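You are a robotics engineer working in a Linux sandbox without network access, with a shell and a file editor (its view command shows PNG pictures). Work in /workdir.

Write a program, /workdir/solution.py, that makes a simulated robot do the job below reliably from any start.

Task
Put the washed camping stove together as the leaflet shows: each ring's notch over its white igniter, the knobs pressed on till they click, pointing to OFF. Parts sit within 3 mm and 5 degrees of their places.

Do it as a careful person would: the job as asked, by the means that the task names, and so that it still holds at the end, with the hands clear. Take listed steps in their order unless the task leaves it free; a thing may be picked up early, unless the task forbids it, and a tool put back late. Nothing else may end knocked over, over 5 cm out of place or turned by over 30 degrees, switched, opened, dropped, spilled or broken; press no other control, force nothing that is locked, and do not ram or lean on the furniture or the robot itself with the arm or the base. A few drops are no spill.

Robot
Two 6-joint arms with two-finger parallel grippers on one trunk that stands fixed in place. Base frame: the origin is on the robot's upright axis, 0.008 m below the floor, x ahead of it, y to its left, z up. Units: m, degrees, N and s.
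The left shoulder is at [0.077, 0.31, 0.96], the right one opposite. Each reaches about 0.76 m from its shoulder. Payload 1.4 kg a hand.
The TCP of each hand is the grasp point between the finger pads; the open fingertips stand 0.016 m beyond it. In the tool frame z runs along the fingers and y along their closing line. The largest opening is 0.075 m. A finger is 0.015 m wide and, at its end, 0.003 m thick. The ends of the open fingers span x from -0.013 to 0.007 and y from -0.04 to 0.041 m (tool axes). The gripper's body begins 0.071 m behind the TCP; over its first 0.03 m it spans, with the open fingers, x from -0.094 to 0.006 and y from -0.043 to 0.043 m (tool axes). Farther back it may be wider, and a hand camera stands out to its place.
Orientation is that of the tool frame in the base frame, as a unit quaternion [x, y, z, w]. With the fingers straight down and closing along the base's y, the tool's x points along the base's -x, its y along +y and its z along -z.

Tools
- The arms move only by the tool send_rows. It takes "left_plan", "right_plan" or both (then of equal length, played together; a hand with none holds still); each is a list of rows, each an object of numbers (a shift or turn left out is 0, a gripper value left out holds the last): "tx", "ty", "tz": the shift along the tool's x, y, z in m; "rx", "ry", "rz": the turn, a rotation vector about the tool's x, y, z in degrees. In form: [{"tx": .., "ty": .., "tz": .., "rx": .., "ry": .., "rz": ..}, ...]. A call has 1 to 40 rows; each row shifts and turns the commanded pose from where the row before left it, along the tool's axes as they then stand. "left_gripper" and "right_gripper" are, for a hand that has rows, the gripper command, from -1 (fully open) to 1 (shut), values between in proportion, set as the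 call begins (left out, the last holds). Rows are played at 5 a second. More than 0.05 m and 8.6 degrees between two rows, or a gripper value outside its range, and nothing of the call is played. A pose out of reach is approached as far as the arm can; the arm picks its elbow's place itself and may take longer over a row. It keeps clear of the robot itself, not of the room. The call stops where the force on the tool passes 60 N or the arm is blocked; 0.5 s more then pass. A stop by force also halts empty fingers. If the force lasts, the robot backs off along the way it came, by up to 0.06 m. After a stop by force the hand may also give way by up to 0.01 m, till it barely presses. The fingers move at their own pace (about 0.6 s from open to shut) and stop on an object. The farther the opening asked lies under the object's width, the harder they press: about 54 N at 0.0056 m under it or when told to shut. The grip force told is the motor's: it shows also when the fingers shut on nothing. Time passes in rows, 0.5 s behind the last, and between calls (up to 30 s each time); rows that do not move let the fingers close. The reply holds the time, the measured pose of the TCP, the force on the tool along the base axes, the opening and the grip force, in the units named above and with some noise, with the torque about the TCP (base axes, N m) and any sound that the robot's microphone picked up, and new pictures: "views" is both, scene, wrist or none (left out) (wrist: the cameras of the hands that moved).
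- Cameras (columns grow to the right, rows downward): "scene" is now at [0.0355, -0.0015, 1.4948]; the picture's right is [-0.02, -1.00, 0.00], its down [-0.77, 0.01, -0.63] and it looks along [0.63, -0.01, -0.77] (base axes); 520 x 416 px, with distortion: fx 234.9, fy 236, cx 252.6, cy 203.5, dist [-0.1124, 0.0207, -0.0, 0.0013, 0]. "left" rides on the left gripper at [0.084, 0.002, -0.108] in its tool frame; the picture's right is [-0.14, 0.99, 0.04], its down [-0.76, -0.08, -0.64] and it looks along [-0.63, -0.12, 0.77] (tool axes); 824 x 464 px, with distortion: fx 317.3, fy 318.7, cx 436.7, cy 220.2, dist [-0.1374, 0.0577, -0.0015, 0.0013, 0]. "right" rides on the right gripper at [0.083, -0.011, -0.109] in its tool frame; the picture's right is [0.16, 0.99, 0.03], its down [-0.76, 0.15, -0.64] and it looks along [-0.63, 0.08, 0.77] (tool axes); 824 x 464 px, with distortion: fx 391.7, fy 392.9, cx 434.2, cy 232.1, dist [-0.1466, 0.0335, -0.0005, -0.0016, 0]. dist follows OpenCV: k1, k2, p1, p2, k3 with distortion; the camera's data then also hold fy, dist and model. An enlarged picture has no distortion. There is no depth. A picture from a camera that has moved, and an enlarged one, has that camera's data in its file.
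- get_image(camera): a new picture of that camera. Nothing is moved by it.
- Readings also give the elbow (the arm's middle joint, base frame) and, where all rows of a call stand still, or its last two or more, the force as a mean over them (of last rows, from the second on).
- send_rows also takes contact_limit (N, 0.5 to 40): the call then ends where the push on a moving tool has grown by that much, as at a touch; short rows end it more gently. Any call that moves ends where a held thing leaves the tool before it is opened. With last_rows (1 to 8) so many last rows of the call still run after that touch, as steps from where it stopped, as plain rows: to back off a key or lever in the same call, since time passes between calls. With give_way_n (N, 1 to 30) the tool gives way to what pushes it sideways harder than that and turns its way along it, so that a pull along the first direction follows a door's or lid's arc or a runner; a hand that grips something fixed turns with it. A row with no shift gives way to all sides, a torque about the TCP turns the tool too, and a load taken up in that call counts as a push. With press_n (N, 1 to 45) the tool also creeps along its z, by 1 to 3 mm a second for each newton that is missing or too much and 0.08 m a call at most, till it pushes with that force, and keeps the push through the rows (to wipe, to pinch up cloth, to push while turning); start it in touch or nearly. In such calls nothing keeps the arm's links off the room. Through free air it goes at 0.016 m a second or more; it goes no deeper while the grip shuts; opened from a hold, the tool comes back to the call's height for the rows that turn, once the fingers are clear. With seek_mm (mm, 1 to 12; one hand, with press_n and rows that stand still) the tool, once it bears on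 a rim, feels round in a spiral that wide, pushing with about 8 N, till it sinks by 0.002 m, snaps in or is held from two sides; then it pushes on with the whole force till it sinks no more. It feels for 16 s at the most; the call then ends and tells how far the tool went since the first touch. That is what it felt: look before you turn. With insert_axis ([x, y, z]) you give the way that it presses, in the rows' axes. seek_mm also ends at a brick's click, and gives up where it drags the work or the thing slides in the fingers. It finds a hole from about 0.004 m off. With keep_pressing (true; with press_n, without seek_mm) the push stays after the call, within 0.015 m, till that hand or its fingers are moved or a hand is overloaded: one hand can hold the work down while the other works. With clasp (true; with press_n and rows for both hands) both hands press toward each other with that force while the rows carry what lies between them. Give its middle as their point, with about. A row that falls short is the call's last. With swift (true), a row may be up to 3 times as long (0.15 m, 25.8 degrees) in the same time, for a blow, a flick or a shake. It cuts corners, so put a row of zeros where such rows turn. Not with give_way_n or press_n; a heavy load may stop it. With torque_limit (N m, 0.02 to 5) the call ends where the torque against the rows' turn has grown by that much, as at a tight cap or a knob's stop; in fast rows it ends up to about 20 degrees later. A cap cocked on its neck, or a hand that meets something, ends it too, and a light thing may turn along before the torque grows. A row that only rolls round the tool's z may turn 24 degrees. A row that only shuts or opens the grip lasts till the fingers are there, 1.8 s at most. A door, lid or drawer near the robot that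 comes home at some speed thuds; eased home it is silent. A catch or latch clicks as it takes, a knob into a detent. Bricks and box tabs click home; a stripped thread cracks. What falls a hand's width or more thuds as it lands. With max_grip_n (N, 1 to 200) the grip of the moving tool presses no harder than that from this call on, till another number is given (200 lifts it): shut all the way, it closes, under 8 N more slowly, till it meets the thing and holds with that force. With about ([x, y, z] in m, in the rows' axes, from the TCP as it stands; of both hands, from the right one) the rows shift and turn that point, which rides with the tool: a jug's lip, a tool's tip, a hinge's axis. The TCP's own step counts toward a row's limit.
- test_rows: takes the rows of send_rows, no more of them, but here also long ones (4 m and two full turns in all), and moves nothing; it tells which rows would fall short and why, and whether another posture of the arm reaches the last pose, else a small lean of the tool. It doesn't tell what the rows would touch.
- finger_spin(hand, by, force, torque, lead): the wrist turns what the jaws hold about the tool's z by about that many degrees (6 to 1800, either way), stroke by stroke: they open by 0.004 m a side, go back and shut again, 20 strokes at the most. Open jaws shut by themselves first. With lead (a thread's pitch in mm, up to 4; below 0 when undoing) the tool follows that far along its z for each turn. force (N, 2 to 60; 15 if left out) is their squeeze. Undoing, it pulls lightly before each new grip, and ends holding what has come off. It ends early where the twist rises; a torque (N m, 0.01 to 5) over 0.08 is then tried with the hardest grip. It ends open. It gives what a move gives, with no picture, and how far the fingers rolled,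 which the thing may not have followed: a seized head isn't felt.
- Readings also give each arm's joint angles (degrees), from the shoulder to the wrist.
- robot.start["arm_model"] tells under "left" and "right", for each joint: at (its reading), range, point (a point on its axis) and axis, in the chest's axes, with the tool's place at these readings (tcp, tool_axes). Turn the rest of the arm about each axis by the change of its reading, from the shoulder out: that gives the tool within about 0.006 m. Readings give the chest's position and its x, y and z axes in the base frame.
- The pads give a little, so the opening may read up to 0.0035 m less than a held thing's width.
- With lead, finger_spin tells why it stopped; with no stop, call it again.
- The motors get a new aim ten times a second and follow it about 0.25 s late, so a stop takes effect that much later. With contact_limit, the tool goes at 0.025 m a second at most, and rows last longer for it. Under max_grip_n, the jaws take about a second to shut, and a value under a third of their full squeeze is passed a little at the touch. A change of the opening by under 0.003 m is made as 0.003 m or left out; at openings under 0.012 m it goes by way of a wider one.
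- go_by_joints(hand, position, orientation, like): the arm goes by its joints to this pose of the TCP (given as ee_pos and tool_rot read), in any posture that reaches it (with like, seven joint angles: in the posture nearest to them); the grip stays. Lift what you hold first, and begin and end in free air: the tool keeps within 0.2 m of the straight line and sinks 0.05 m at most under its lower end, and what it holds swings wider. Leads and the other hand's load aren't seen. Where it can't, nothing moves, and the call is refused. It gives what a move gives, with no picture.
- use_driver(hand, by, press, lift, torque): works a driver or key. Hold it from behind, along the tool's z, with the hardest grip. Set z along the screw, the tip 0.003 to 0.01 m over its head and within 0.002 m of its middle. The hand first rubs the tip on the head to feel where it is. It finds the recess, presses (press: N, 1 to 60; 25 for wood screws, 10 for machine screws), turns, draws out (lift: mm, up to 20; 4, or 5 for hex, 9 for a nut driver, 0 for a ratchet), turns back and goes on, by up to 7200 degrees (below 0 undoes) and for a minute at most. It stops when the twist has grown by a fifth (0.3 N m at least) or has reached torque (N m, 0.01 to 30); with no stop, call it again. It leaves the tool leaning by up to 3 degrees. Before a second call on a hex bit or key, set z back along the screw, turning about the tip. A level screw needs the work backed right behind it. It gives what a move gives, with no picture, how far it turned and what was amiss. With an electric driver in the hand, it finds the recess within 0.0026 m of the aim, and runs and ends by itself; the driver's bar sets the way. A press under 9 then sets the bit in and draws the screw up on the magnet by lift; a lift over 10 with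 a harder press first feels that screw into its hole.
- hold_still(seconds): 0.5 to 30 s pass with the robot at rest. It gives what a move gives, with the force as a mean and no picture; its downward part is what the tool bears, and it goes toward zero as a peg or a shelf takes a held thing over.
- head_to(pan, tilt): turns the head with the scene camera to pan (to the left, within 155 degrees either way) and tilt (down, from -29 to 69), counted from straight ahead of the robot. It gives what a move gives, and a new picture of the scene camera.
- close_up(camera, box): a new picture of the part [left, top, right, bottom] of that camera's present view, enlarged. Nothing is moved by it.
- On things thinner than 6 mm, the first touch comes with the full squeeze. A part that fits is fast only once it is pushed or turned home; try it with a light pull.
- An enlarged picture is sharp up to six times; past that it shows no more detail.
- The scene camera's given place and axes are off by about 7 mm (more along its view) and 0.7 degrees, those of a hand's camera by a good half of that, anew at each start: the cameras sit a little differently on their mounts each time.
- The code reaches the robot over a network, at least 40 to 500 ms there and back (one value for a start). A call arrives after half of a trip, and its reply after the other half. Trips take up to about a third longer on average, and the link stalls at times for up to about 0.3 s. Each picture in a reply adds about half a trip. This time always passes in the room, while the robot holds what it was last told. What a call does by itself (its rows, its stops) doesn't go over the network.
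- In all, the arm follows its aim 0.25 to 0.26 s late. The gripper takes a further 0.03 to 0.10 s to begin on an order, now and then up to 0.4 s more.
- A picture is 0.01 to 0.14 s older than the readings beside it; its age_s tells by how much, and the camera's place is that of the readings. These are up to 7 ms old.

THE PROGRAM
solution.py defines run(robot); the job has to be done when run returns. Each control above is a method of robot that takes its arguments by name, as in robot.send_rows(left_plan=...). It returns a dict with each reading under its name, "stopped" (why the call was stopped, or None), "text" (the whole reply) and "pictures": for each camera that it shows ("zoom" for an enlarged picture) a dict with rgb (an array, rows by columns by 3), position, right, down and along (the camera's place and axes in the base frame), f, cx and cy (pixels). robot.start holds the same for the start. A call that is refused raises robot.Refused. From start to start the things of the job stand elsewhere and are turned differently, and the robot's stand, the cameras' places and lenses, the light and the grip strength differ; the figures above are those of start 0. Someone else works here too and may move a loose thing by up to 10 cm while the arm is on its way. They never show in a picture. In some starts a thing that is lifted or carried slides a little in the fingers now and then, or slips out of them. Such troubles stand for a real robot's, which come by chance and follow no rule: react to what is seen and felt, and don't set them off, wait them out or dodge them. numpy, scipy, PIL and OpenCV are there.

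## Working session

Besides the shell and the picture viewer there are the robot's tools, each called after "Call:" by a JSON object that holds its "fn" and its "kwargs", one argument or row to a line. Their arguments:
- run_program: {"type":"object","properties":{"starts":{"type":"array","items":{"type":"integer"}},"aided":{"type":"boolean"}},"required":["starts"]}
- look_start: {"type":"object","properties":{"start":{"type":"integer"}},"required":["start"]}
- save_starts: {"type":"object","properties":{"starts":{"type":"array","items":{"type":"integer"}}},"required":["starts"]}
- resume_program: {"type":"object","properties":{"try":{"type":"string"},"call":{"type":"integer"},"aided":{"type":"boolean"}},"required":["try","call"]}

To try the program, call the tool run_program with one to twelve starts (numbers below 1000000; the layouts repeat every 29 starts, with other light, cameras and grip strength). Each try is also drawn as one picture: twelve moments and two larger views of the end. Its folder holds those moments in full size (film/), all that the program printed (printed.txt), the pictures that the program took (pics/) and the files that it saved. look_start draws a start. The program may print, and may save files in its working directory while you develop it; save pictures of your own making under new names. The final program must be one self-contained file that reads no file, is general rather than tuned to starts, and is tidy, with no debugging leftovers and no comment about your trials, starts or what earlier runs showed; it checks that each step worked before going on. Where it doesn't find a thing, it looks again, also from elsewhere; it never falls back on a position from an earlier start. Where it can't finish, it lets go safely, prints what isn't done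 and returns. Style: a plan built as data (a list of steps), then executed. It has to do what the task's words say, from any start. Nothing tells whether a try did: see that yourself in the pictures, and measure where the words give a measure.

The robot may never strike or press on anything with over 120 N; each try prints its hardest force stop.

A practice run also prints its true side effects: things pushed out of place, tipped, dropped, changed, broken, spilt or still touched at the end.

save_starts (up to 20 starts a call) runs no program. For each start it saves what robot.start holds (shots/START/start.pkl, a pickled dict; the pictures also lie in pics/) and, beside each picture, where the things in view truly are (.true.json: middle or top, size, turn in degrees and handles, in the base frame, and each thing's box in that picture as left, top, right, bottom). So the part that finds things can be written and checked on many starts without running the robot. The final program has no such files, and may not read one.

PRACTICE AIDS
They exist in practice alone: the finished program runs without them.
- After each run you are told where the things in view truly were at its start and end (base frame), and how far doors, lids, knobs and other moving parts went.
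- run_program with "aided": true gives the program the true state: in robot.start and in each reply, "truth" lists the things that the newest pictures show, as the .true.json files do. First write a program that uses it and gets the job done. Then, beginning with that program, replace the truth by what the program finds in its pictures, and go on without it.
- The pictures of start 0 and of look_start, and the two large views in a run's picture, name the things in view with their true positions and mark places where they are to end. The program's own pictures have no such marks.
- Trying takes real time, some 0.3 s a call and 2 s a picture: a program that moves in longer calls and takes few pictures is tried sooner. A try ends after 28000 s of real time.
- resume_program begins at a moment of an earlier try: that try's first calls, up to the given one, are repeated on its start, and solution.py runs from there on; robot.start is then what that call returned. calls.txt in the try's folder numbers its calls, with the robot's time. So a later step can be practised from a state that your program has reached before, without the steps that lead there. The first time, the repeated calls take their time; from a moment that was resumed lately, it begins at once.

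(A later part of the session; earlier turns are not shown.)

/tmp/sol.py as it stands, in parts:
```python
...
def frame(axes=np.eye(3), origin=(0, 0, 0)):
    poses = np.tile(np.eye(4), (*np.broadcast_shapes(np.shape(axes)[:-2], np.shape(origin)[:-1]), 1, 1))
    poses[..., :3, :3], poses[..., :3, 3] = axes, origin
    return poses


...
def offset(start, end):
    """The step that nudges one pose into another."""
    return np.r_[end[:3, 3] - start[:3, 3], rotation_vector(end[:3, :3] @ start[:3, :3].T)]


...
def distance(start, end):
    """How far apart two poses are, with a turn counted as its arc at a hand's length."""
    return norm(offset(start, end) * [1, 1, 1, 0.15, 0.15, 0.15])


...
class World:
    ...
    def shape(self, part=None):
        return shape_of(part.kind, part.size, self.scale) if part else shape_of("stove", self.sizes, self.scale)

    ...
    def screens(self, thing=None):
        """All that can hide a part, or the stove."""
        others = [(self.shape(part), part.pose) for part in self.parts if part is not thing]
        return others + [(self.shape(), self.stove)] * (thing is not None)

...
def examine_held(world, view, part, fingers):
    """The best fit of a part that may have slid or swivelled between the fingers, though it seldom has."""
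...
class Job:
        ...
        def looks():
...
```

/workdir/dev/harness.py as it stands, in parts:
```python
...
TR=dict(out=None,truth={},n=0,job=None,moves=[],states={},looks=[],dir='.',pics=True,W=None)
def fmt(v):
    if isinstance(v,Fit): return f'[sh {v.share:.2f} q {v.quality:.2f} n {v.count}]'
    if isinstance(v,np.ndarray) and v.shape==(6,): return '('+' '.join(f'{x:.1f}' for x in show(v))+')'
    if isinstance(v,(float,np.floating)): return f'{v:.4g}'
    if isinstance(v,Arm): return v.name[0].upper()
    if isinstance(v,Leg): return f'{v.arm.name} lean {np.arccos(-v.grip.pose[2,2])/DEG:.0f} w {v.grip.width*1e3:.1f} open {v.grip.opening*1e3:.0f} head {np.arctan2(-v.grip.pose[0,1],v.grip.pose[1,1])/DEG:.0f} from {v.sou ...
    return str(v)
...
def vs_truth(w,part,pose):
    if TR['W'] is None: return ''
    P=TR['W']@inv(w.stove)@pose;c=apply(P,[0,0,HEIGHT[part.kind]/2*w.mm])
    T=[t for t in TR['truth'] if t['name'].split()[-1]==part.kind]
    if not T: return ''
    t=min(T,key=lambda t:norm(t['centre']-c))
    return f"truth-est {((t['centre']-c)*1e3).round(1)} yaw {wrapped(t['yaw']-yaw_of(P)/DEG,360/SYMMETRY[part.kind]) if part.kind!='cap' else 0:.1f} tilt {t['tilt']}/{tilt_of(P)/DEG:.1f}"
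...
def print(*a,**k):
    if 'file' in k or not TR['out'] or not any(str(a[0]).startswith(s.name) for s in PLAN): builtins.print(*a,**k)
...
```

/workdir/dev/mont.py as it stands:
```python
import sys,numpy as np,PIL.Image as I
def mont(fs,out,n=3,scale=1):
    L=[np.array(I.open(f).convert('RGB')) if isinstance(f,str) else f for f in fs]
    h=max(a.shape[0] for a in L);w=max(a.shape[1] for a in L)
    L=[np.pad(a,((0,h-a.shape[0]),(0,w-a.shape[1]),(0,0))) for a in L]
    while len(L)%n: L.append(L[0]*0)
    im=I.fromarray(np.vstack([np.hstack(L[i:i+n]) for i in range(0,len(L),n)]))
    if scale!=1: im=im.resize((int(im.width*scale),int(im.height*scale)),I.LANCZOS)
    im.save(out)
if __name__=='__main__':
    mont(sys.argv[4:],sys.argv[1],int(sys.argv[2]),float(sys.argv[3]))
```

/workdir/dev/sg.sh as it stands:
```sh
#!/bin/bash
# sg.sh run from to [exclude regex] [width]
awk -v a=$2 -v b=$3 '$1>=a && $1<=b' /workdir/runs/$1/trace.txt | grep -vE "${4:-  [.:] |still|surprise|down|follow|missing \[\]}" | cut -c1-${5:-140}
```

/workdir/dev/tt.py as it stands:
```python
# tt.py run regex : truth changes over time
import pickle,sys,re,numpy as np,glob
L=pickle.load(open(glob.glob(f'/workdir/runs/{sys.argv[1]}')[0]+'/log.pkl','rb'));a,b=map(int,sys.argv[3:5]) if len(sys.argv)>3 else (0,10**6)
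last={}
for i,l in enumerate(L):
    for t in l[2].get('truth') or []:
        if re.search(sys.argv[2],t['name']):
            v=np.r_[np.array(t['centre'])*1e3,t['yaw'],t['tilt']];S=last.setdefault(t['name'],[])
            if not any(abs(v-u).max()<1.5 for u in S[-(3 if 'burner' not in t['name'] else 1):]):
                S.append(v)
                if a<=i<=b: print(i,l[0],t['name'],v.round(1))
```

```bash
cd /workdir/dev; sed -i 's/max()<1.5/max()<(float(sys.argv[5]) if len(sys.argv)>5 else 1.5)/' tt.py; python tt.py 025_start3 "large burner ring" 0 900 .5| tail -14; grep -E "^[0-9]+ (leg|seated)" ../runs/025_start3/trace.txt | cut -c1-120
```

```text
180 send_rows large burner ring [695.  46. 819. -82.   0.]
181 send_rows large burner ring [694.  47. 814. -82.   0.]
183 send_rows large burner ring [694.  46. 814. -82.   0.]
184 send_rows large burner ring [695.  47. 813. -82.   1.]
185 send_rows large burner ring [696.  47. 813. -82.   1.]
186 send_rows large burner ring [696.  47. 812. -82.   2.]
189 send_rows large burner ring [694.  48. 803. -82.   2.]
196 send_rows large burner ring [694.  48. 801. -82.   0.]
346 send_rows large burner ring [694.  49. 801. -81.   0.]
528 send_rows large burner ring [694.  50. 802. -81.   0.]
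529 send_rows large burner ring [693.  50. 803. -81.   0.]
530 send_rows large burner ring [693.  50. 804. -81.   0.]
533 send_rows large burner ring [696.  66. 801. -76.   0.]
558 send_rows large burner ring [695.  66. 801. -76.   0.]
98 leg medium ring 0 left lean 45 w 48.4 open 60 head 45 from [0.49 0.16] to [0.65 0.38] last True
148 seated medium ring (0.7 0.6 0.5 0.0 -0.0 0.3) True
148 leg large ring 2 left lean 55 w 56.8 open 69 head 45 from [ 0.54 -0.14] to [0.7  0.05] last True
200 seated large ring (0.7 -0.8 0.4 0.0 -0.1 0.5) True
200 leg small ring 1 right lean 34 w 40.0 open 52 head -135 from [ 0.67 -0.28] to [0.47 0.13] last False
231 leg small ring 1 left lean 40 w 40.0 open 52 head 90 from [0.47 0.13] to [0.67 0.21] last True
269 seated small ring (0.1 0.3 0.3 -0.0 0.0 0.8) True
277 leg medium cap 0 left lean 34 w 52.6 open 65 head -0 from [0.45 0.22] to [0.65 0.38] last True
313 seated medium cap (0.9 0.7 0.2 -0.1 0.3 -0.0) True
313 leg large cap 2 left lean 55 w 61.0 open 73 head -0 from [ 0.5  -0.03] to [0.7  0.05] last True
358 seated large cap (2.4 -0.9 -0.0 0.3 0.0 0.0) True
358 leg small cap 1 left lean 45 w 44.2 open 56 head -0 from [0.5  0.05] to [0.67 0.21] last True
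404 seated small cap (0.9 0.2 0.2 0.0 0.2 0.0) True
409 leg support 1 left lean 34 w 7.9 open 20 head -0 from [0.46 0.54] to [0.67 0.21] last True
426 leg support 0 left lean 40 w 7.9 open 20 head -0 from [0.66 0.6 ] to [0.65 0.38] last True
468 seated support (0.7 -0.3 0.1 0.1 0.0 0.0) True
468 leg support 2 right lean 55 w 7.9 open 34 head -0 from [ 0.77 -0.13] to [0.7  0.05] last True
489 leg support 1 left lean 34 w 7.9 open 20 head -0 from [0.46 0.54] to [0.67 0.21] last True
512 leg support 2 right lean 65 w 7.9 open 20 head -0 from [ 0.74 -0.1 ] to [0.7  0.05] last True
548 leg support 1 left lean 34 w 7.9 open 20 head -0 from [0.46 0.53] to [0.67 0.23] last True
601 seated support (0.4 -0.5 0.1 0.0 -0.0 -0.1) True
601 leg support 2 right lean 60 w 7.9 open 20 head -0 from [ 0.75 -0.12] to [0.7  0.07] last True
635 seated support (-1.1 -0.7 1.2 0.2 -0.1 0.5) True
643 leg knob 0 left lean 15 w 12.6 open 25 head 90 from [0.45 0.33] to [0.52 0.37] last True
688 seated knob (0.4 0.2 0.2 0.1 -0.3 0.2) True
688 leg knob 1 left lean 15 w 12.6 open 25 head 90 from [0.46 0.07] to [0.55 0.21] last True
736 seated knob (0.5 0.2 0.1 0.1 -0.3 0.0) True
736 leg knob 2 right lean 34 w 12.6 open 25 head -90 from [ 0.63 -0.21] to [0.49 0.02] last False
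771 leg knob 2 left lean 34 w 12.6 open 25 head 90 from [0.49 0.02] to [0.57 0.05] last True
825 seated knob (0.3 0.0 0.5 0.1 -0.0 0.3) True
```

```bash
cd /workdir; cat src/c_models.py | head -75; dev/sg.sh 025_start4 285 340 "  [:] |still|surprise|follow|missing \[\]|lead|margin|^3(0[5-9]|1[0-4]|2[4-9]|3[0-3])   " 130
```

```text
# ---------------------------------------------------------------- the stove, its parts and the fingers

# Nominal millimetres. The stove's frame lies in the middle of its top plate, x to the right, y to the back.
STOVE_HALF, STOVE_HEIGHT = (240, 120), 58.2
BAYS, BURNER_Y, SPINDLE_Y = (-155, 0, 155), 33.6, -86.4
WELL_HALF, WELL_DEPTH, SPINDLE_WIDTH = 65.5, 4.9, 6
BURNER_TOP, IGNITER_TOP, SPINDLE_TOP, COLLAR_TOP = 7.6, 18, 12.7, 2.7
DOTS = ((-24.9, -86.35, 3.84), (-17.0, -107.85, 2.26))
RING_RADIUS = {"small": 19, "medium": 23, "large": 27}
RING_SLOTS = {"small": 16, "medium": 19, "large": 22}
RING_SPIGOT, RING_TOP, NOTCH, CAP_SPIGOT, POST = 11, 25, 7, 5, 59
# Cuts through a finger, in the tool frame: z, back x, front x, inner y, outer y.
FINGER_SECTIONS = ((-53, -80, 6.6, 2.4, 24.7), (-35, -49.9, 6.6, 2.4, 17.25), (-11, -28.8, 6.6, 0.55, 7.3),
                   (15, -6.3, 6.8, 0, 2.5), (16.2, -3.95, 5.0, 0, 2.45))


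def stove_shape(sizes):
    shape = Shape(tint=(0.0, 0.8, 0.2))
    wall = np.array([[-60, WELL_HALF, -WELL_DEPTH], [60, WELL_HALF, -WELL_DEPTH],
                     [60, WELL_HALF, -0.4], [-60, WELL_HALF, -0.4]])
    for x, size in zip(BAYS, sizes):
        radius, middle = RING_RADIUS[size] + 0.9, (x, BURNER_Y)
        for dx, y, dot_radius in DOTS:
            shape.add_mark(level(circle(dot_radius, 20, (x + dx, y)), 0))
        shape.add_mark(level([[x, -66.42], [x + 4.36, -58.26], [x - 4.36, -58.26]], 0), pieces=5)
        for side in range(4):
            shape.add_mark(apply(upright([*middle, 0], side * np.pi / 2), wall), pieces=16, sides=[0, 2])
        shape.add_loft([level(circle(radius, 48, middle), z) for z in (-WELL_DEPTH, 8.0)],
                       (LIGHT, SHADED, LIGHT), solid=False)
        shape.add_block(np.vstack([level(circle(radius, 12, middle), z) for z in (-WELL_DEPTH, 7.0)]))
        add_bore(shape, radius / 2 + 0.15, 8.1, middle)
    shape.add_block(np.vstack([level(rectangle(-240, 240, -119, 120), z) for z in (-STOVE_HEIGHT, -WELL_DEPTH - 0.5)]))
    return shape


def add_bore(shape, radius, z, middle=(0, 0)):
    """The mouth of a round hole, whose far wall shows darker than the face around it."""
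    rim, inward = level(circle(radius, 32, middle), z), -level(circle(1, 32), 0)
    shape.add_edges(rim, np.roll(rim, -1, 0), (inward, inward), (SHADED, LIGHT))


def slot_angles(size):
    """Where a ring's flame slots lie, counted from its notch."""
    first = np.arcsin(NOTCH / 2 / RING_RADIUS[size]) + 12.2 * DEG
    return np.linspace(first, 2 * np.pi - first, RING_SLOTS[size])


def ring_shape(size):
    """A burner ring standing on its spigot, with the notch toward -y."""
    shape, radius = Shape(), RING_RADIUS[size]
    side = np.array([[radius + 0.1, y, z] for y, z in rectangle(-0.8, 0.8, 20.3, RING_TOP)])
    top = level(rectangle(radius - 1.9, radius + 0.1, -0.8, 0.8), RING_TOP)
    for angle in slot_angles(size):
        turn = upright((0, 0, 0), angle - np.pi / 2)
        shape.add_mark(apply(turn, top), sides=[0, 2, 3])
        shape.add_mark(apply(turn, side), sides=[1, 3], pieces=2)
        shape.add_mark(apply(turn, side), sides=[0])
    shape.add_mark(level(circle(radius / 2 - 4.0, 24), 18.2))
    add_bore(shape, radius - 8.15, RING_TOP - 0.45)
    inner, outer = circle(radius - 7.8, 12), circle(radius - 0.5, 12)
    for i in range(12):
        wall = np.array([inner[i - 1], inner[i], outer[i], outer[i - 1]])
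        shape.add_block(np.r_[level(wall, RING_SPIGOT), level(wall, RING_TOP - 0.3)])
    shape.add_block(np.r_[level(circle(radius / 2, 12), 0), level(circle(radius / 2, 12), 17)])
    shape.add_block(np.r_[level(inner, RING_SPIGOT), level(inner, 17)])
    return shape


def cap_shape(size):
    shape, radius = Shape(), RING_RADIUS[size] + 2
    shape.add_turned([(radius, CAP_SPIGOT), (radius, 9.15), (radius - 1, 9.9), (radius * 0.6, 10.6), (1, 11)],
                     corners=64)
    shape.add_turned([(radius - 11.2, 0.2), (radius - 11.2, CAP_SPIGOT + 1)])
    return shape

285   . R 4 lag (-3.9 -1.5 -4.2 -0.2 0.4 0.3) F [-0. -1.  1.] w 0.0691   
286 stove R [sh 0.89 q 0.68 n 95] (-0.4 -0.0 0.2 -0.1 0.0 -0.1)
287 spot large cap [sh 0.93 q 0.78 n 64] moved (-0.3 -0.0 -0.0 -0.1 0.0 -0.0) truth-est [-0.1 -0.9 -1.3] yaw 0.0 tilt 0/0.2
288   . R 2 lag (-3.5 -0.4 -4.2 -0.1 0.3 0.4) F [-1. -0.  0.] w 0.0691   
289   . R 2 lag (-3.0 0.6 -3.3 -0.0 0.0 0.2) F [-1. -0. -1.] w 0.0691   
289 down (-0.4 -1.1 9.4 -0.1 0.3 -0.2) 0.003285
290   . R 2 lag (-2.7 0.2 -3.3 -0.0 0.0 0.2) F [-2. -0.  1.] w 0.0691   
290 down (-0.3 0.3 -0.1 -0.1 0.3 -0.2) 0.003264
291   . R 1 lag (-3.8 -0.5 -3.2 -0.2 0.3 0.3) F [-1. -1.  0.] w 0.0561 {'right_gripper': 1.0}  
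291 width 0.0561 0.05709
292   . R 6 lag (2.8 2.9 9.7 0.8 -0.9 0.1) F [ 0.  0. -1.] w 0.0561   
293   . R 1 lag (3.5 3.1 10.5 1.1 -1.3 0.0) F [-1.  0. -2.] w 0.0561   
294 stove R [sh 0.90 q 0.70 n 104] (-0.5 0.7 -0.6 -0.1 0.0 -0.1)
295 hold large cap [sh 0.82 q 0.66 n 46] moved (0.2 0.5 0.8 0.4 0.1 0.0) truth-est [-0.7 -1.1 -1.8] yaw 0.0 tilt 0/0.5
296   . R 17 lag (5.3 0.1 4.4 0.2 -1.1 0.5) F [-2. -1. -1.] w 0.0561   
297 stove R [sh 0.90 q 0.76 n 177] (-0.1 -0.5 -0.2 0.1 0.0 -0.1)
298 hold large cap [sh 0.95 q 0.80 n 53] moved (-0.2 -0.1 0.1 -0.3 -0.0 -0.0) truth-est [ 0.8 -0.2 -1.7] yaw 0.0 tilt 1/0.3
299   . R 2 lag (4.6 -0.8 5.2 0.2 -1.4 0.4) F [-2. -0. -1.] w 0.0561   
300   . R 2 lag (3.1 -0.6 3.6 0.2 -1.2 0.5) F [ 5. -0. -0.] w 0.0561   
301   . R 1 lag (4.0 -0.7 6.2 0.3 -1.2 0.1) F [ 5.  1. -1.] w 0.0561   
302 stove R [sh 0.95 q 0.81 n 161] (-0.1 1.2 -0.3 -0.0 0.0 0.1)
303 hold large cap [sh 0.82 q 0.71 n 45] moved (8.8 0.9 -2.9 -0.2 2.3 0.4) truth-est [-9.2 -0.5  1. ] yaw 0.0 tilt 0/2.5
304   . R 2 lag (5.0 -1.9 8.7 0.1 -1.7 -0.1) F [ 5.  1. -2.] w 0.0561   
305 stove R [sh 0.99 q 0.84 n 167] (-0.2 -0.3 -0.2 0.0 0.0 0.1)
306 hold large cap [sh 0.85 q 0.72 n 47] moved (-0.8 0.1 0.4 -0.1 0.2 0.0) truth-est [-7.7 -0.9  0.2] yaw 0.0 tilt 2/0.7
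308 stove R [sh 0.99 q 0.84 n 164] (-0.2 0.4 0.1 0.1 0.0 0.1)
309 hold large cap [sh 0.83 q 0.70 n 45] moved (-0.4 -0.0 0.1 0.0 0.1 -0.0) truth-est [-7.6 -1.   0.3] yaw 0.0 tilt 3/0.3
310 down (0.7 -0.1 8.4 0.1 -0.1 -0.1) -0.001509
311 down (0.4 0.2 6.6 0.2 -0.2 0.1) -0.0003035
312 down (0.9 0.2 5.5 0.2 -0.3 0.1) 0.00162
313 down (1.8 0.2 5.2 0.2 -0.8 -0.1) 0.004395
314 down (2.1 0.3 5.5 0.4 -1.4 -0.0) 0.007775
315   . R 1 lag (-2.7 -2.3 -3.6 -0.2 0.5 -0.1) F [1. 0. 3.] w 0.0561   
315 down (1.9 0.1 5.3 0.4 -2.1 -0.1) 0.01066
316   . R 26 lag (-0.2 0.7 0.8 -0.2 -0.1 0.3) F [2. 0. 1.] w 0.0561   
316 seek (1.8 -0.3 6.2 0.6 -2.2 -0.4)
317   . R 1 lag (-1.3 0.8 -1.7 -0.1 -0.1 0.3) F [1. 0. 4.] w 0.0561   
317 down (1.1 -0.8 5.2 0.5 -2.2 -0.5) 0.00878
318 stove R [sh 0.99 q 0.86 n 152] (0.3 -1.9 0.6 0.0 -0.1 -0.2)
319 hold large cap [sh 0.83 q 0.70 n 45] moved (-0.2 -0.0 0.1 -0.1 1.1 0.0) truth-est [-7.4 -0.9 -0.6] yaw 0.0 tilt 4/1.3
319 foot 0.006818 (1.9 -2.6 6.2 0.4 -1.2 -0.5)
320   . R 4 lag (5.0 2.1 8.0 -0.1 -1.0 0.3) F [-1. -1. -2.] w 0.0561   
321   . R 1 lag (3.8 1.9 5.0 0.0 -0.7 0.3) F [-1. -1. -1.] w 0.0561   
322   . R 1 lag (3.3 1.2 4.3 0.3 -1.0 0.3) F [ 1.  0. -1.] w 0.0561   
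323 stove R [sh 0.99 q 0.84 n 163] (-0.1 0.9 -0.2 0.0 0.0 0.1)
324 hold large cap [sh 0.85 q 0.71 n 47] moved (-0.0 -0.0 -0.0 0.0 0.0 0.0) truth-est [-7.9 -0.4 -0.5] yaw 0.0 tilt 3/0.4
329 down (-0.5 -0.4 7.6 0.1 0.2 -0.1) -0.004173
330 down (2.1 -1.4 8.6 -0.3 -0.5 -0.2) -4.393e-05
331 down (1.6 -1.2 6.5 -0.3 -0.6 -0.3) 0.0008567
332 down (1.4 -1.0 6.0 -0.3 -0.8 -0.3) 0.003386
333 down (0.8 -0.6 6.2 -0.4 -1.4 -0.5) 0.006549
334   . R 1 lag (-0.8 2.3 -2.1 0.4 -0.4 0.3) F [ 1. -0.  5.] w 0.0561   
334 down (0.8 -0.5 5.8 -0.5 -1.4 -0.5) 0.009147
335   . R 26 lag (-0.9 0.6 0.9 -0.2 -0.1 0.1) F [ 3. -1.  1.] w 0.0561   
335 seek (2.3 0.1 6.4 -0.2 -1.6 -0.5)
336   . R 1 lag (-2.6 0.4 -1.8 -0.2 0.3 0.1) F [1. 0. 3.] w 0.0561   
336 down (1.7 0.2 5.7 -0.2 -1.9 -0.5) 0.008965
337 stove R [sh 0.98 q 0.84 n 160] (0.1 0.0 0.2 0.0 -0.1 0.0)
338 hold large cap [sh 0.87 q 0.72 n 48] moved (0.0 -0.0 -0.1 -0.0 1.0 -0.0) truth-est [-7.6 -0.7 -0.5] yaw 0.0 tilt 4/0.9
338 foot 0.006572 (2.1 0.1 6.1 -0.2 -0.9 -0.4)
339   . R 4 lag (5.0 0.2 8.8 0.1 -1.6 0.2) F [-1. -0. -1.] w 0.0561   
340   . R 1 lag (5.1 -1.2 9.1 0.1 -1.8 0.3) F [ 0.  0. -1.] w 0.0561   
```

```bash
cd /workdir/dev; cat lk.py; python lk.py 025 4:298,303,309,324
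```

```text
# lk.py run start:n,n start:n  -> v/a.png crops of looks
from lib import *
ims=[]
for a in sys.argv[2:]:
    st,ns=a.split(':');ns=list(map(int,ns.split(',')))
    ims+=[crop_look(l) for l in looks(f'{sys.argv[1]}_start{st}',lambda l:l['n'] in ns) if l['run'].endswith('start'+st)]
mont(ims,'/workdir/v/a.png',3)
```

View /workdir/v/a.png

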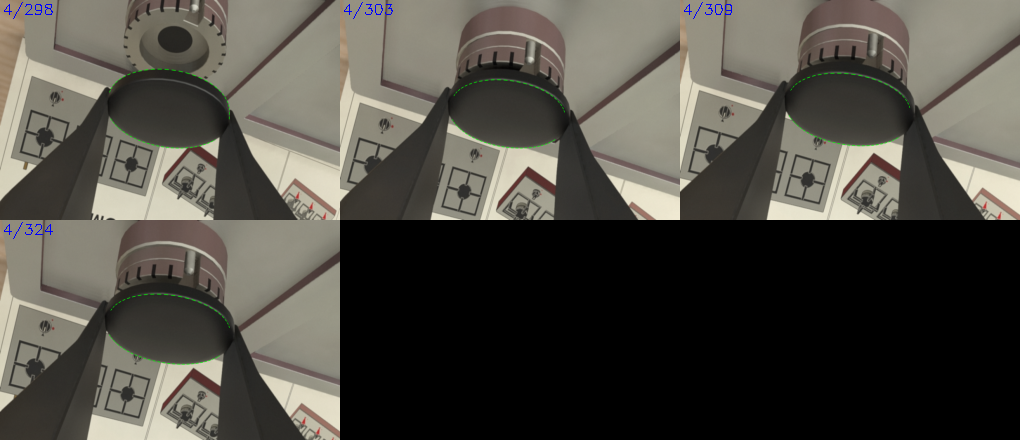

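```bash
cd /workdir/dev; cat > h2.py <<'E'
from lib import *
for l in looks(sys.argv[1],lambda l:l['tag']=='hold' and distance(l['guess'],l['pose'])>.004):
    w,p,v=l['world'],l['part'],l['view'];pads=l['tool']@frame(origin=(0,0,.01))
    f=fit([v],w.shape(p),p.pose,[1*MM,.5*MM,1*MM,DEG,3*DEG,DEG],FINE,[l['fingers'],*w.screens(p)],pads);r=examine_held(w,v,p,l['fingers']);TR['W'],TR['truth']=l['W'],l['truth']
    print(l['run'],l['n'],p,fmt(f),fmt(r),fmt(offset(p.pose,r.pose)),vs_truth(w,p,r.pose)[9:])
E
python h2.py "02[1-5]"
```

```text
022_start0 210 small ring [sh 0.75 q 0.63 n 58] [sh 0.88 q 0.81 n 22] (-3.4 1.3 -2.1 2.7 7.1 0.1)  [ 2.1 -0.7  0.3] yaw -0.0 tilt 0/6.8
022_start0 373 large cap [sh 0.78 q 0.48 n 44] [sh 0.85 q 0.55 n 45] (5.6 1.9 0.2 -0.0 -0.1 0.1)  [-6.  -2.  -1.4] yaw 0.0 tilt 0/0.2
022_start1 176 small ring [sh 0.88 q 0.79 n 65] [sh 0.88 q 0.79 n 65] (-0.2 -0.8 1.0 -2.7 0.1 -0.4)  [ 2.2  2.2 -0.8] yaw 0.1 tilt 0/2.9
022_start1 182 small ring [sh 0.80 q 0.68 n 62] [sh 0.80 q 0.68 n 62] (1.1 -0.6 0.8 -1.4 -2.6 0.0)  [ 0.7  0.1 -1.7] yaw 0.1 tilt 3/2.7
022_start21 284 small cap [sh 0.54 q 0.38 n 29] [sh 0.55 q 0.49 n 32] (8.5 -2.5 -0.8 -0.3 -1.1 -0.1)  [-50.2  22.4  -0.3] yaw 0.0 tilt 0/0.9
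022_start21 287 small cap [sh 0.50 q 0.45 n 28] [sh 0.73 q 0.58 n 43] (-1.5 0.8 1.1 0.8 2.2 0.1)  [-41.5  16.8  -0.6] yaw 0.0 tilt 1/1.9
022_start21 296 small cap [sh 0.68 q 0.56 n 37] [sh 0.80 q 0.69 n 58] (-7.3 3.1 -0.6 0.5 1.7 -0.1)  [-32.3  13.8  -0.4] yaw 0.0 tilt 1/1.8
022_start21 302 small cap [sh 0.70 q 0.60 n 46] [sh 0.78 q 0.68 n 52] (4.0 -2.0 0.5 -0.1 -1.2 0.0)  [-36.4  14.7  -1.8] yaw 0.0 tilt 3/1.4
022_start21 318 small cap [sh 0.69 q 0.54 n 15] [sh 0.84 q 0.75 n 10] (12.6 -5.0 1.0 -1.2 -3.4 0.1)  [-48.2  20.1  -1.5] yaw 0.0 tilt 4/5.9
022_start21 321 small cap [sh 0.56 q 0.41 n 27] [sh 0.65 q 0.57 n 43] (10.9 -4.7 -1.9 1.3 3.8 -0.3)  [-60.3  24.2   1.8] yaw 0.0 tilt 3/4.7
022_start21 325 small cap [sh 0.58 q 0.51 n 40] [sh 0.64 q 0.56 n 41] (-14.5 5.8 0.0 -3.0 -6.0 0.1)  [-45.5  18.5  -1.2] yaw 0.0 tilt 2/6.9
022_start21 333 small cap [sh 0.68 q 0.61 n 46] [sh 0.68 q 0.61 n 46] (-1.2 0.1 -0.4 1.5 3.0 -0.2)  [-44.1  18.9   0.6] yaw 0.0 tilt 5/3.6
022_start21 349 small cap [sh 0.56 q 0.47 n 28] [sh 0.91 q 0.77 n 29] (-0.6 0.7 1.5 1.0 1.7 0.2)  [-43.7  17.8  -0.3] yaw 0.0 tilt 0/0.5
022_start21 358 small cap [sh 0.56 q 0.47 n 25] [sh 0.71 q 0.64 n 43] (-9.9 4.2 -1.3 0.5 2.2 -0.0)  [-33.9  14.2  -0.8] yaw 0.0 tilt 1/1.8
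025_start2 490 support [sh 0.40 q 0.34 n 61] [sh 0.80 q 0.74 n 123] (3.5 0.2 3.1 0.5 -4.3 -0.3)  [-3.6  0.8 -6. ] yaw 0.6 tilt 1/1.3
025_start2 492 support [sh 0.43 q 0.31 n 68] [sh 0.81 q 0.72 n 130] (-2.5 0.4 -3.0 0.3 3.4 0.1)  [-15.5  -6.   -1.1] yaw -2.0 tilt 4/3.2
025_start21 185 large ring [sh 0.79 q 0.69 n 88] [sh 0.86 q 0.81 n 34] (-3.3 0.2 -2.9 0.3 7.0 0.2)  [-37.4  18.8   2.5] yaw -1.5 tilt 1/7.9
025_start21 333 small cap [sh 0.76 q 0.62 n 47] [sh 0.88 q 0.70 n 56] (8.9 -5.2 0.1 0.7 0.5 -0.1)  [-53.6  27.7  -1.4] yaw 0.0 tilt 0/1.7
025_start21 346 small cap [sh 0.65 q 0.58 n 36] [sh 0.76 q 0.69 n 44] (-9.3 3.9 -0.7 0.0 -0.2 -0.0)  [-37.3  15.9  -1.1] yaw 0.0 tilt 1/0.1
025_start21 451 medium cap [sh 0.70 q 0.46 n 32] [sh 0.95 q 0.79 n 6] (4.6 -0.7 -8.7 1.0 11.5 -0.1)  [-39.5  15.3   7.3] yaw 0.0 tilt 2/9.6
025_start3 329 large cap [sh 0.60 q 0.45 n 41] [sh 0.66 q 0.53 n 41] (4.9 -2.9 -0.4 0.8 0.9 -0.0)  [-51.2  18.7  -2.9] yaw 0.0 tilt 0/1.4
025_start3 332 large cap [sh 0.69 q 0.57 n 42] [sh 0.74 q 0.63 n 50] (-5.2 2.1 0.1 -1.4 -3.4 0.0)  [-36.   -2.4  -1.8] yaw 0.0 tilt 1/3.7
025_start3 352 large cap [sh 0.77 q 0.65 n 23] [sh 0.96 q 0.77 n 26] (10.9 -4.2 0.7 2.0 1.6 -0.0)  [-47.5   0.6  -1.6] yaw 0.0 tilt 1/1.8
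025_start3 532 support [sh 0.25 q 0.18 n 27] [sh 0.81 q 0.70 n 96] (1.5 1.1 -2.9 -4.5 1.5 -0.2)  [-52.5 -10.2  -9.3] yaw -5.3 tilt 7/6.2
025_start3 535 support [sh 0.36 q 0.14 n 45] [sh 0.84 q 0.80 n 155] (-34.9 -1.2 -39.0 -4.1 41.2 2.4)  [-35.9  -3.   -4.9] yaw -4.7 tilt 34/33.1
025_start3 563 support [sh 0.43 q 0.38 n 73] [sh 0.88 q 0.79 n 146] (-1.8 -0.4 -1.8 -0.6 2.3 -0.1)  [-21.9  15.6  -1.9] yaw -3.9 tilt 1/1.2
025_start4 303 large cap [sh 0.79 q 0.67 n 44] [sh 0.82 q 0.71 n 45] (8.8 0.9 -2.9 -0.2 2.3 0.4)  [-9.2 -0.5  1. ] yaw 0.0 tilt 0/2.5
025_start5 189 medium ring [sh 1.00 q 0.94 n 123] [sh 1.00 q 0.94 n 123] (0.9 0.7 0.1 0.1 0.1 -2.9)  [ 1.6 -0.3 -0.9] yaw 0.3 tilt 0/0.5
025_start5 356 large cap [sh 0.48 q 0.33 n 30] [sh 0.51 q 0.42 n 29] (1.9 1.7 11.8 -0.6 -0.5 -0.0)  [ -1.6  -1.7 -13.3] yaw 0.0 tilt 0/0.5
025_start5 409 support [sh 0.47 q 0.38 n 72] [sh 0.90 q 0.84 n 140] (-4.9 -1.2 -4.3 -1.3 5.9 0.0)  [ 0.8  0.1 -1.5] yaw -0.2 tilt 8/7.9
025_start5 442 support [sh 0.88 q 0.79 n 136] [sh 0.88 q 0.79 n 136] (-1.2 -0.1 -1.2 -0.1 1.5 0.0)  [ 1.1 -0.3 -1.8] yaw 0.3 tilt 2/2.5
025_start6 68 large ring [sh 0.62 q 0.45 n 81] [sh 0.62 q 0.45 n 81] (-0.4 0.4 -0.8 1.3 -0.3 -1.6)  [ 0.5 -0.5 -1.9] yaw -2.8 tilt 0/1.4
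025_start6 72 large ring [sh 0.62 q 0.43 n 79] [sh 0.62 q 0.43 n 79] (-0.2 0.3 -0.9 1.3 -0.3 -1.7)  [ 0.4 -0.2 -1.5] yaw -3.5 tilt 1/1.5
025_start6 87 large ring [sh 0.66 q 0.45 n 85] [sh 0.66 q 0.45 n 85] (-0.7 0.4 -0.8 1.6 1.1 -1.8)  [ 1.  -0.3 -2. ] yaw -3.4 tilt 1/1.8
025_start6 358 medium cap [sh 0.98 q 0.90 n 52] [sh 0.98 q 0.90 n 52] (0.2 0.1 -1.1 1.1 -2.0 0.1)  [-4.2  0.3 -1.5] yaw 0.0 tilt 3/2.6
025_start6 443 large cap [sh 0.61 q 0.37 n 35] [sh 0.60 q 0.45 n 35] (-7.8 -2.8 -4.2 -2.1 5.3 -0.1)  [3.9 0.8 1.9] yaw 0.0 tilt 0/6.0
025_start6 448 large cap [sh 0.55 q 0.37 n 38] [sh 0.71 q 0.60 n 40] (11.5 4.1 5.1 2.2 -5.9 -0.0)  [-7.2 -3.9 -2.5] yaw 0.0 tilt 6/6.2
025_start6 553 support [sh 0.45 q 0.39 n 74] [sh 0.93 q 0.87 n 152] (-1.6 0.4 -1.8 0.4 2.1 0.0)  [-2.4 -1.  -1.4] yaw -0.3 tilt 2/1.9
```

```bash
cd /workdir/dev; python lk.py 025 6:65,68,443 2:490,492 5:356; cd ..; dev/sg.sh 025_start2 478 575 "  [.:] |still|surprise|follow|missing \[\]|lead|margin|down" 130
```

```text
478 spot support [sh 0.90 q 0.84 n 156] moved (-1.4 0.3 1.6 0.1 0.1 0.1) truth-est [-0.2 -0.9 -1.3] yaw 0.0 tilt 0/0.2
480 spot support [sh 0.84 q 0.78 n 146] moved (0.8 -0.4 -0.2 0.0 0.1 -0.0) truth-est [-0.9 -0.4 -1. ] yaw 0.1 tilt 0/0.1
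486 width 0.0085 0.008098
490 hold support [sh 0.80 q 0.74 n 123] moved (3.5 0.2 3.1 0.5 -4.3 -0.3) truth-est [-3.6  0.8 -6. ] yaw 0.6 tilt 1/1.3
492 stove R [sh 0.78 q 0.66 n 89] (13.9 5.9 -2.2 -0.1 0.3 2.8)
492 hold support [sh 0.81 q 0.72 n 130] moved (-2.5 0.4 -3.0 0.3 3.4 0.1) truth-est [-15.5  -6.   -1.1] yaw -2.0 tilt 4/3.2
500 stove R [sh 0.69 q 0.58 n 90] (3.3 -0.4 0.1 -0.1 0.2 0.5)
500 hold support [sh 0.79 q 0.71 n 114] moved (0.2 0.1 0.0 0.1 0.2 0.0) truth-est [-12.7  -5.9  -1.9] yaw -1.3 tilt 0/0.2
504 seek (-2.4 -2.4 6.1 0.0 0.2 -0.1)
506 stove R [sh 0.76 q 0.59 n 57] (2.6 0.2 0.6 -0.2 -0.2 -0.0)
506 hold support [sh 0.83 q 0.74 n 122] moved (-0.3 -0.0 -0.0 0.0 -0.1 -0.0) truth-est [-13.   -5.6  -1.8] yaw -0.8 tilt 0/0.4
506 foot 0.00737 (3.1 -0.5 6.8 0.0 -0.4 -0.2)
510 stove R [sh 0.98 q 0.82 n 57] (3.8 -0.1 -1.8 0.1 0.2 0.9)
510 hold support [sh 0.77 q 0.70 n 112] moved (0.2 0.0 0.0 -0.0 0.1 -0.0) truth-est [-16.1  -6.1  -1.8] yaw -1.5 tilt 1/0.5
517 stove R [sh 0.98 q 0.79 n 51] (1.3 1.3 0.1 0.1 -0.0 0.6)
517 hold support [sh 0.76 q 0.69 n 110] moved (0.1 0.0 -0.0 0.0 -0.0 -0.0) truth-est [-16.1  -5.5  -1.4] yaw -1.9 tilt 0/0.5
526 seek (-2.2 -2.5 7.2 -0.0 0.2 -0.5)
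529 stove R [sh 0.71 q 0.60 n 62] (3.8 -1.1 0.1 -0.0 0.1 0.5)
529 hold support [sh 0.79 q 0.71 n 115] moved (-0.1 -0.0 -0.0 -0.1 0.1 0.0) truth-est [-15.6  -6.1  -1.2] yaw -1.6 tilt 0/0.0
529 foot 0.006186 (5.5 -1.9 6.2 -0.0 0.0 -0.4)
532 stove R [sh 1.00 q 0.80 n 51] (0.3 1.5 -1.2 0.0 0.1 0.6)
532 hold support [sh 0.71 q 0.64 n 104] moved (0.1 0.0 0.0 0.0 -0.1 0.0) truth-est [-16.4  -5.6  -1.8] yaw -2.1 tilt 0/0.1
538 seek (-1.8 0.1 2.3 0.9 0.1 -0.0)
540 stove R [sh 0.74 q 0.61 n 59] (2.0 -0.8 0.3 0.2 -0.1 0.4)
540 hold support [sh 0.75 q 0.67 n 108] moved (-0.2 0.1 -0.2 0.2 0.3 -0.0) truth-est [-16.7  -5.2  -1.3] yaw -2.1 tilt 1/1.1
540 foot 0.003883 (0.5 -0.5 2.3 1.1 0.3 0.1)
547 stove R [sh 0.96 q 0.79 n 46] (2.2 1.7 -0.8 0.0 0.0 0.7)
547 hold support [sh 0.78 q 0.71 n 114] moved (-0.0 0.0 -0.1 -0.0 -0.0 0.0) truth-est [-15.6  -5.6  -1.8] yaw -1.7 tilt 0/0.4
551 stove R [sh 0.99 q 0.84 n 65] (0.6 0.6 -0.7 0.1 0.1 0.5)
551 hold support [sh 0.67 q 0.60 n 98] moved (0.1 0.0 0.0 0.0 -0.0 -0.0) truth-est [-16.5  -4.8  -1.4] yaw -2.1 tilt 0/0.2
560 seek (-2.5 0.0 5.4 0.8 0.1 -0.2)
563 stove R [sh 0.58 q 0.45 n 47] (0.7 0.6 0.4 -0.1 -0.6 -0.2)
563 hold support [sh 0.72 q 0.66 n 106] moved (-0.0 -0.1 0.0 -0.1 -0.0 0.0) truth-est [-13.4  -5.   -1.3] yaw -1.6 tilt 1/0.5
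563 foot 0.002095 (-1.9 -1.1 1.2 0.2 0.5 -0.3)
568 stove R [sh 0.77 q 0.65 n 109] (12.8 0.8 0.3 -0.1 -0.4 1.6)
569 spot support [sh 0.74 q 0.68 n 104] moved (0.5 -0.5 0.8 0.1 -0.3 0.2) truth-est [-15.5  -5.6  -1.8] yaw -2.3 tilt 0/0.3
569 seated support (0.5 -0.5 0.8 0.1 -0.3 0.2) True
```

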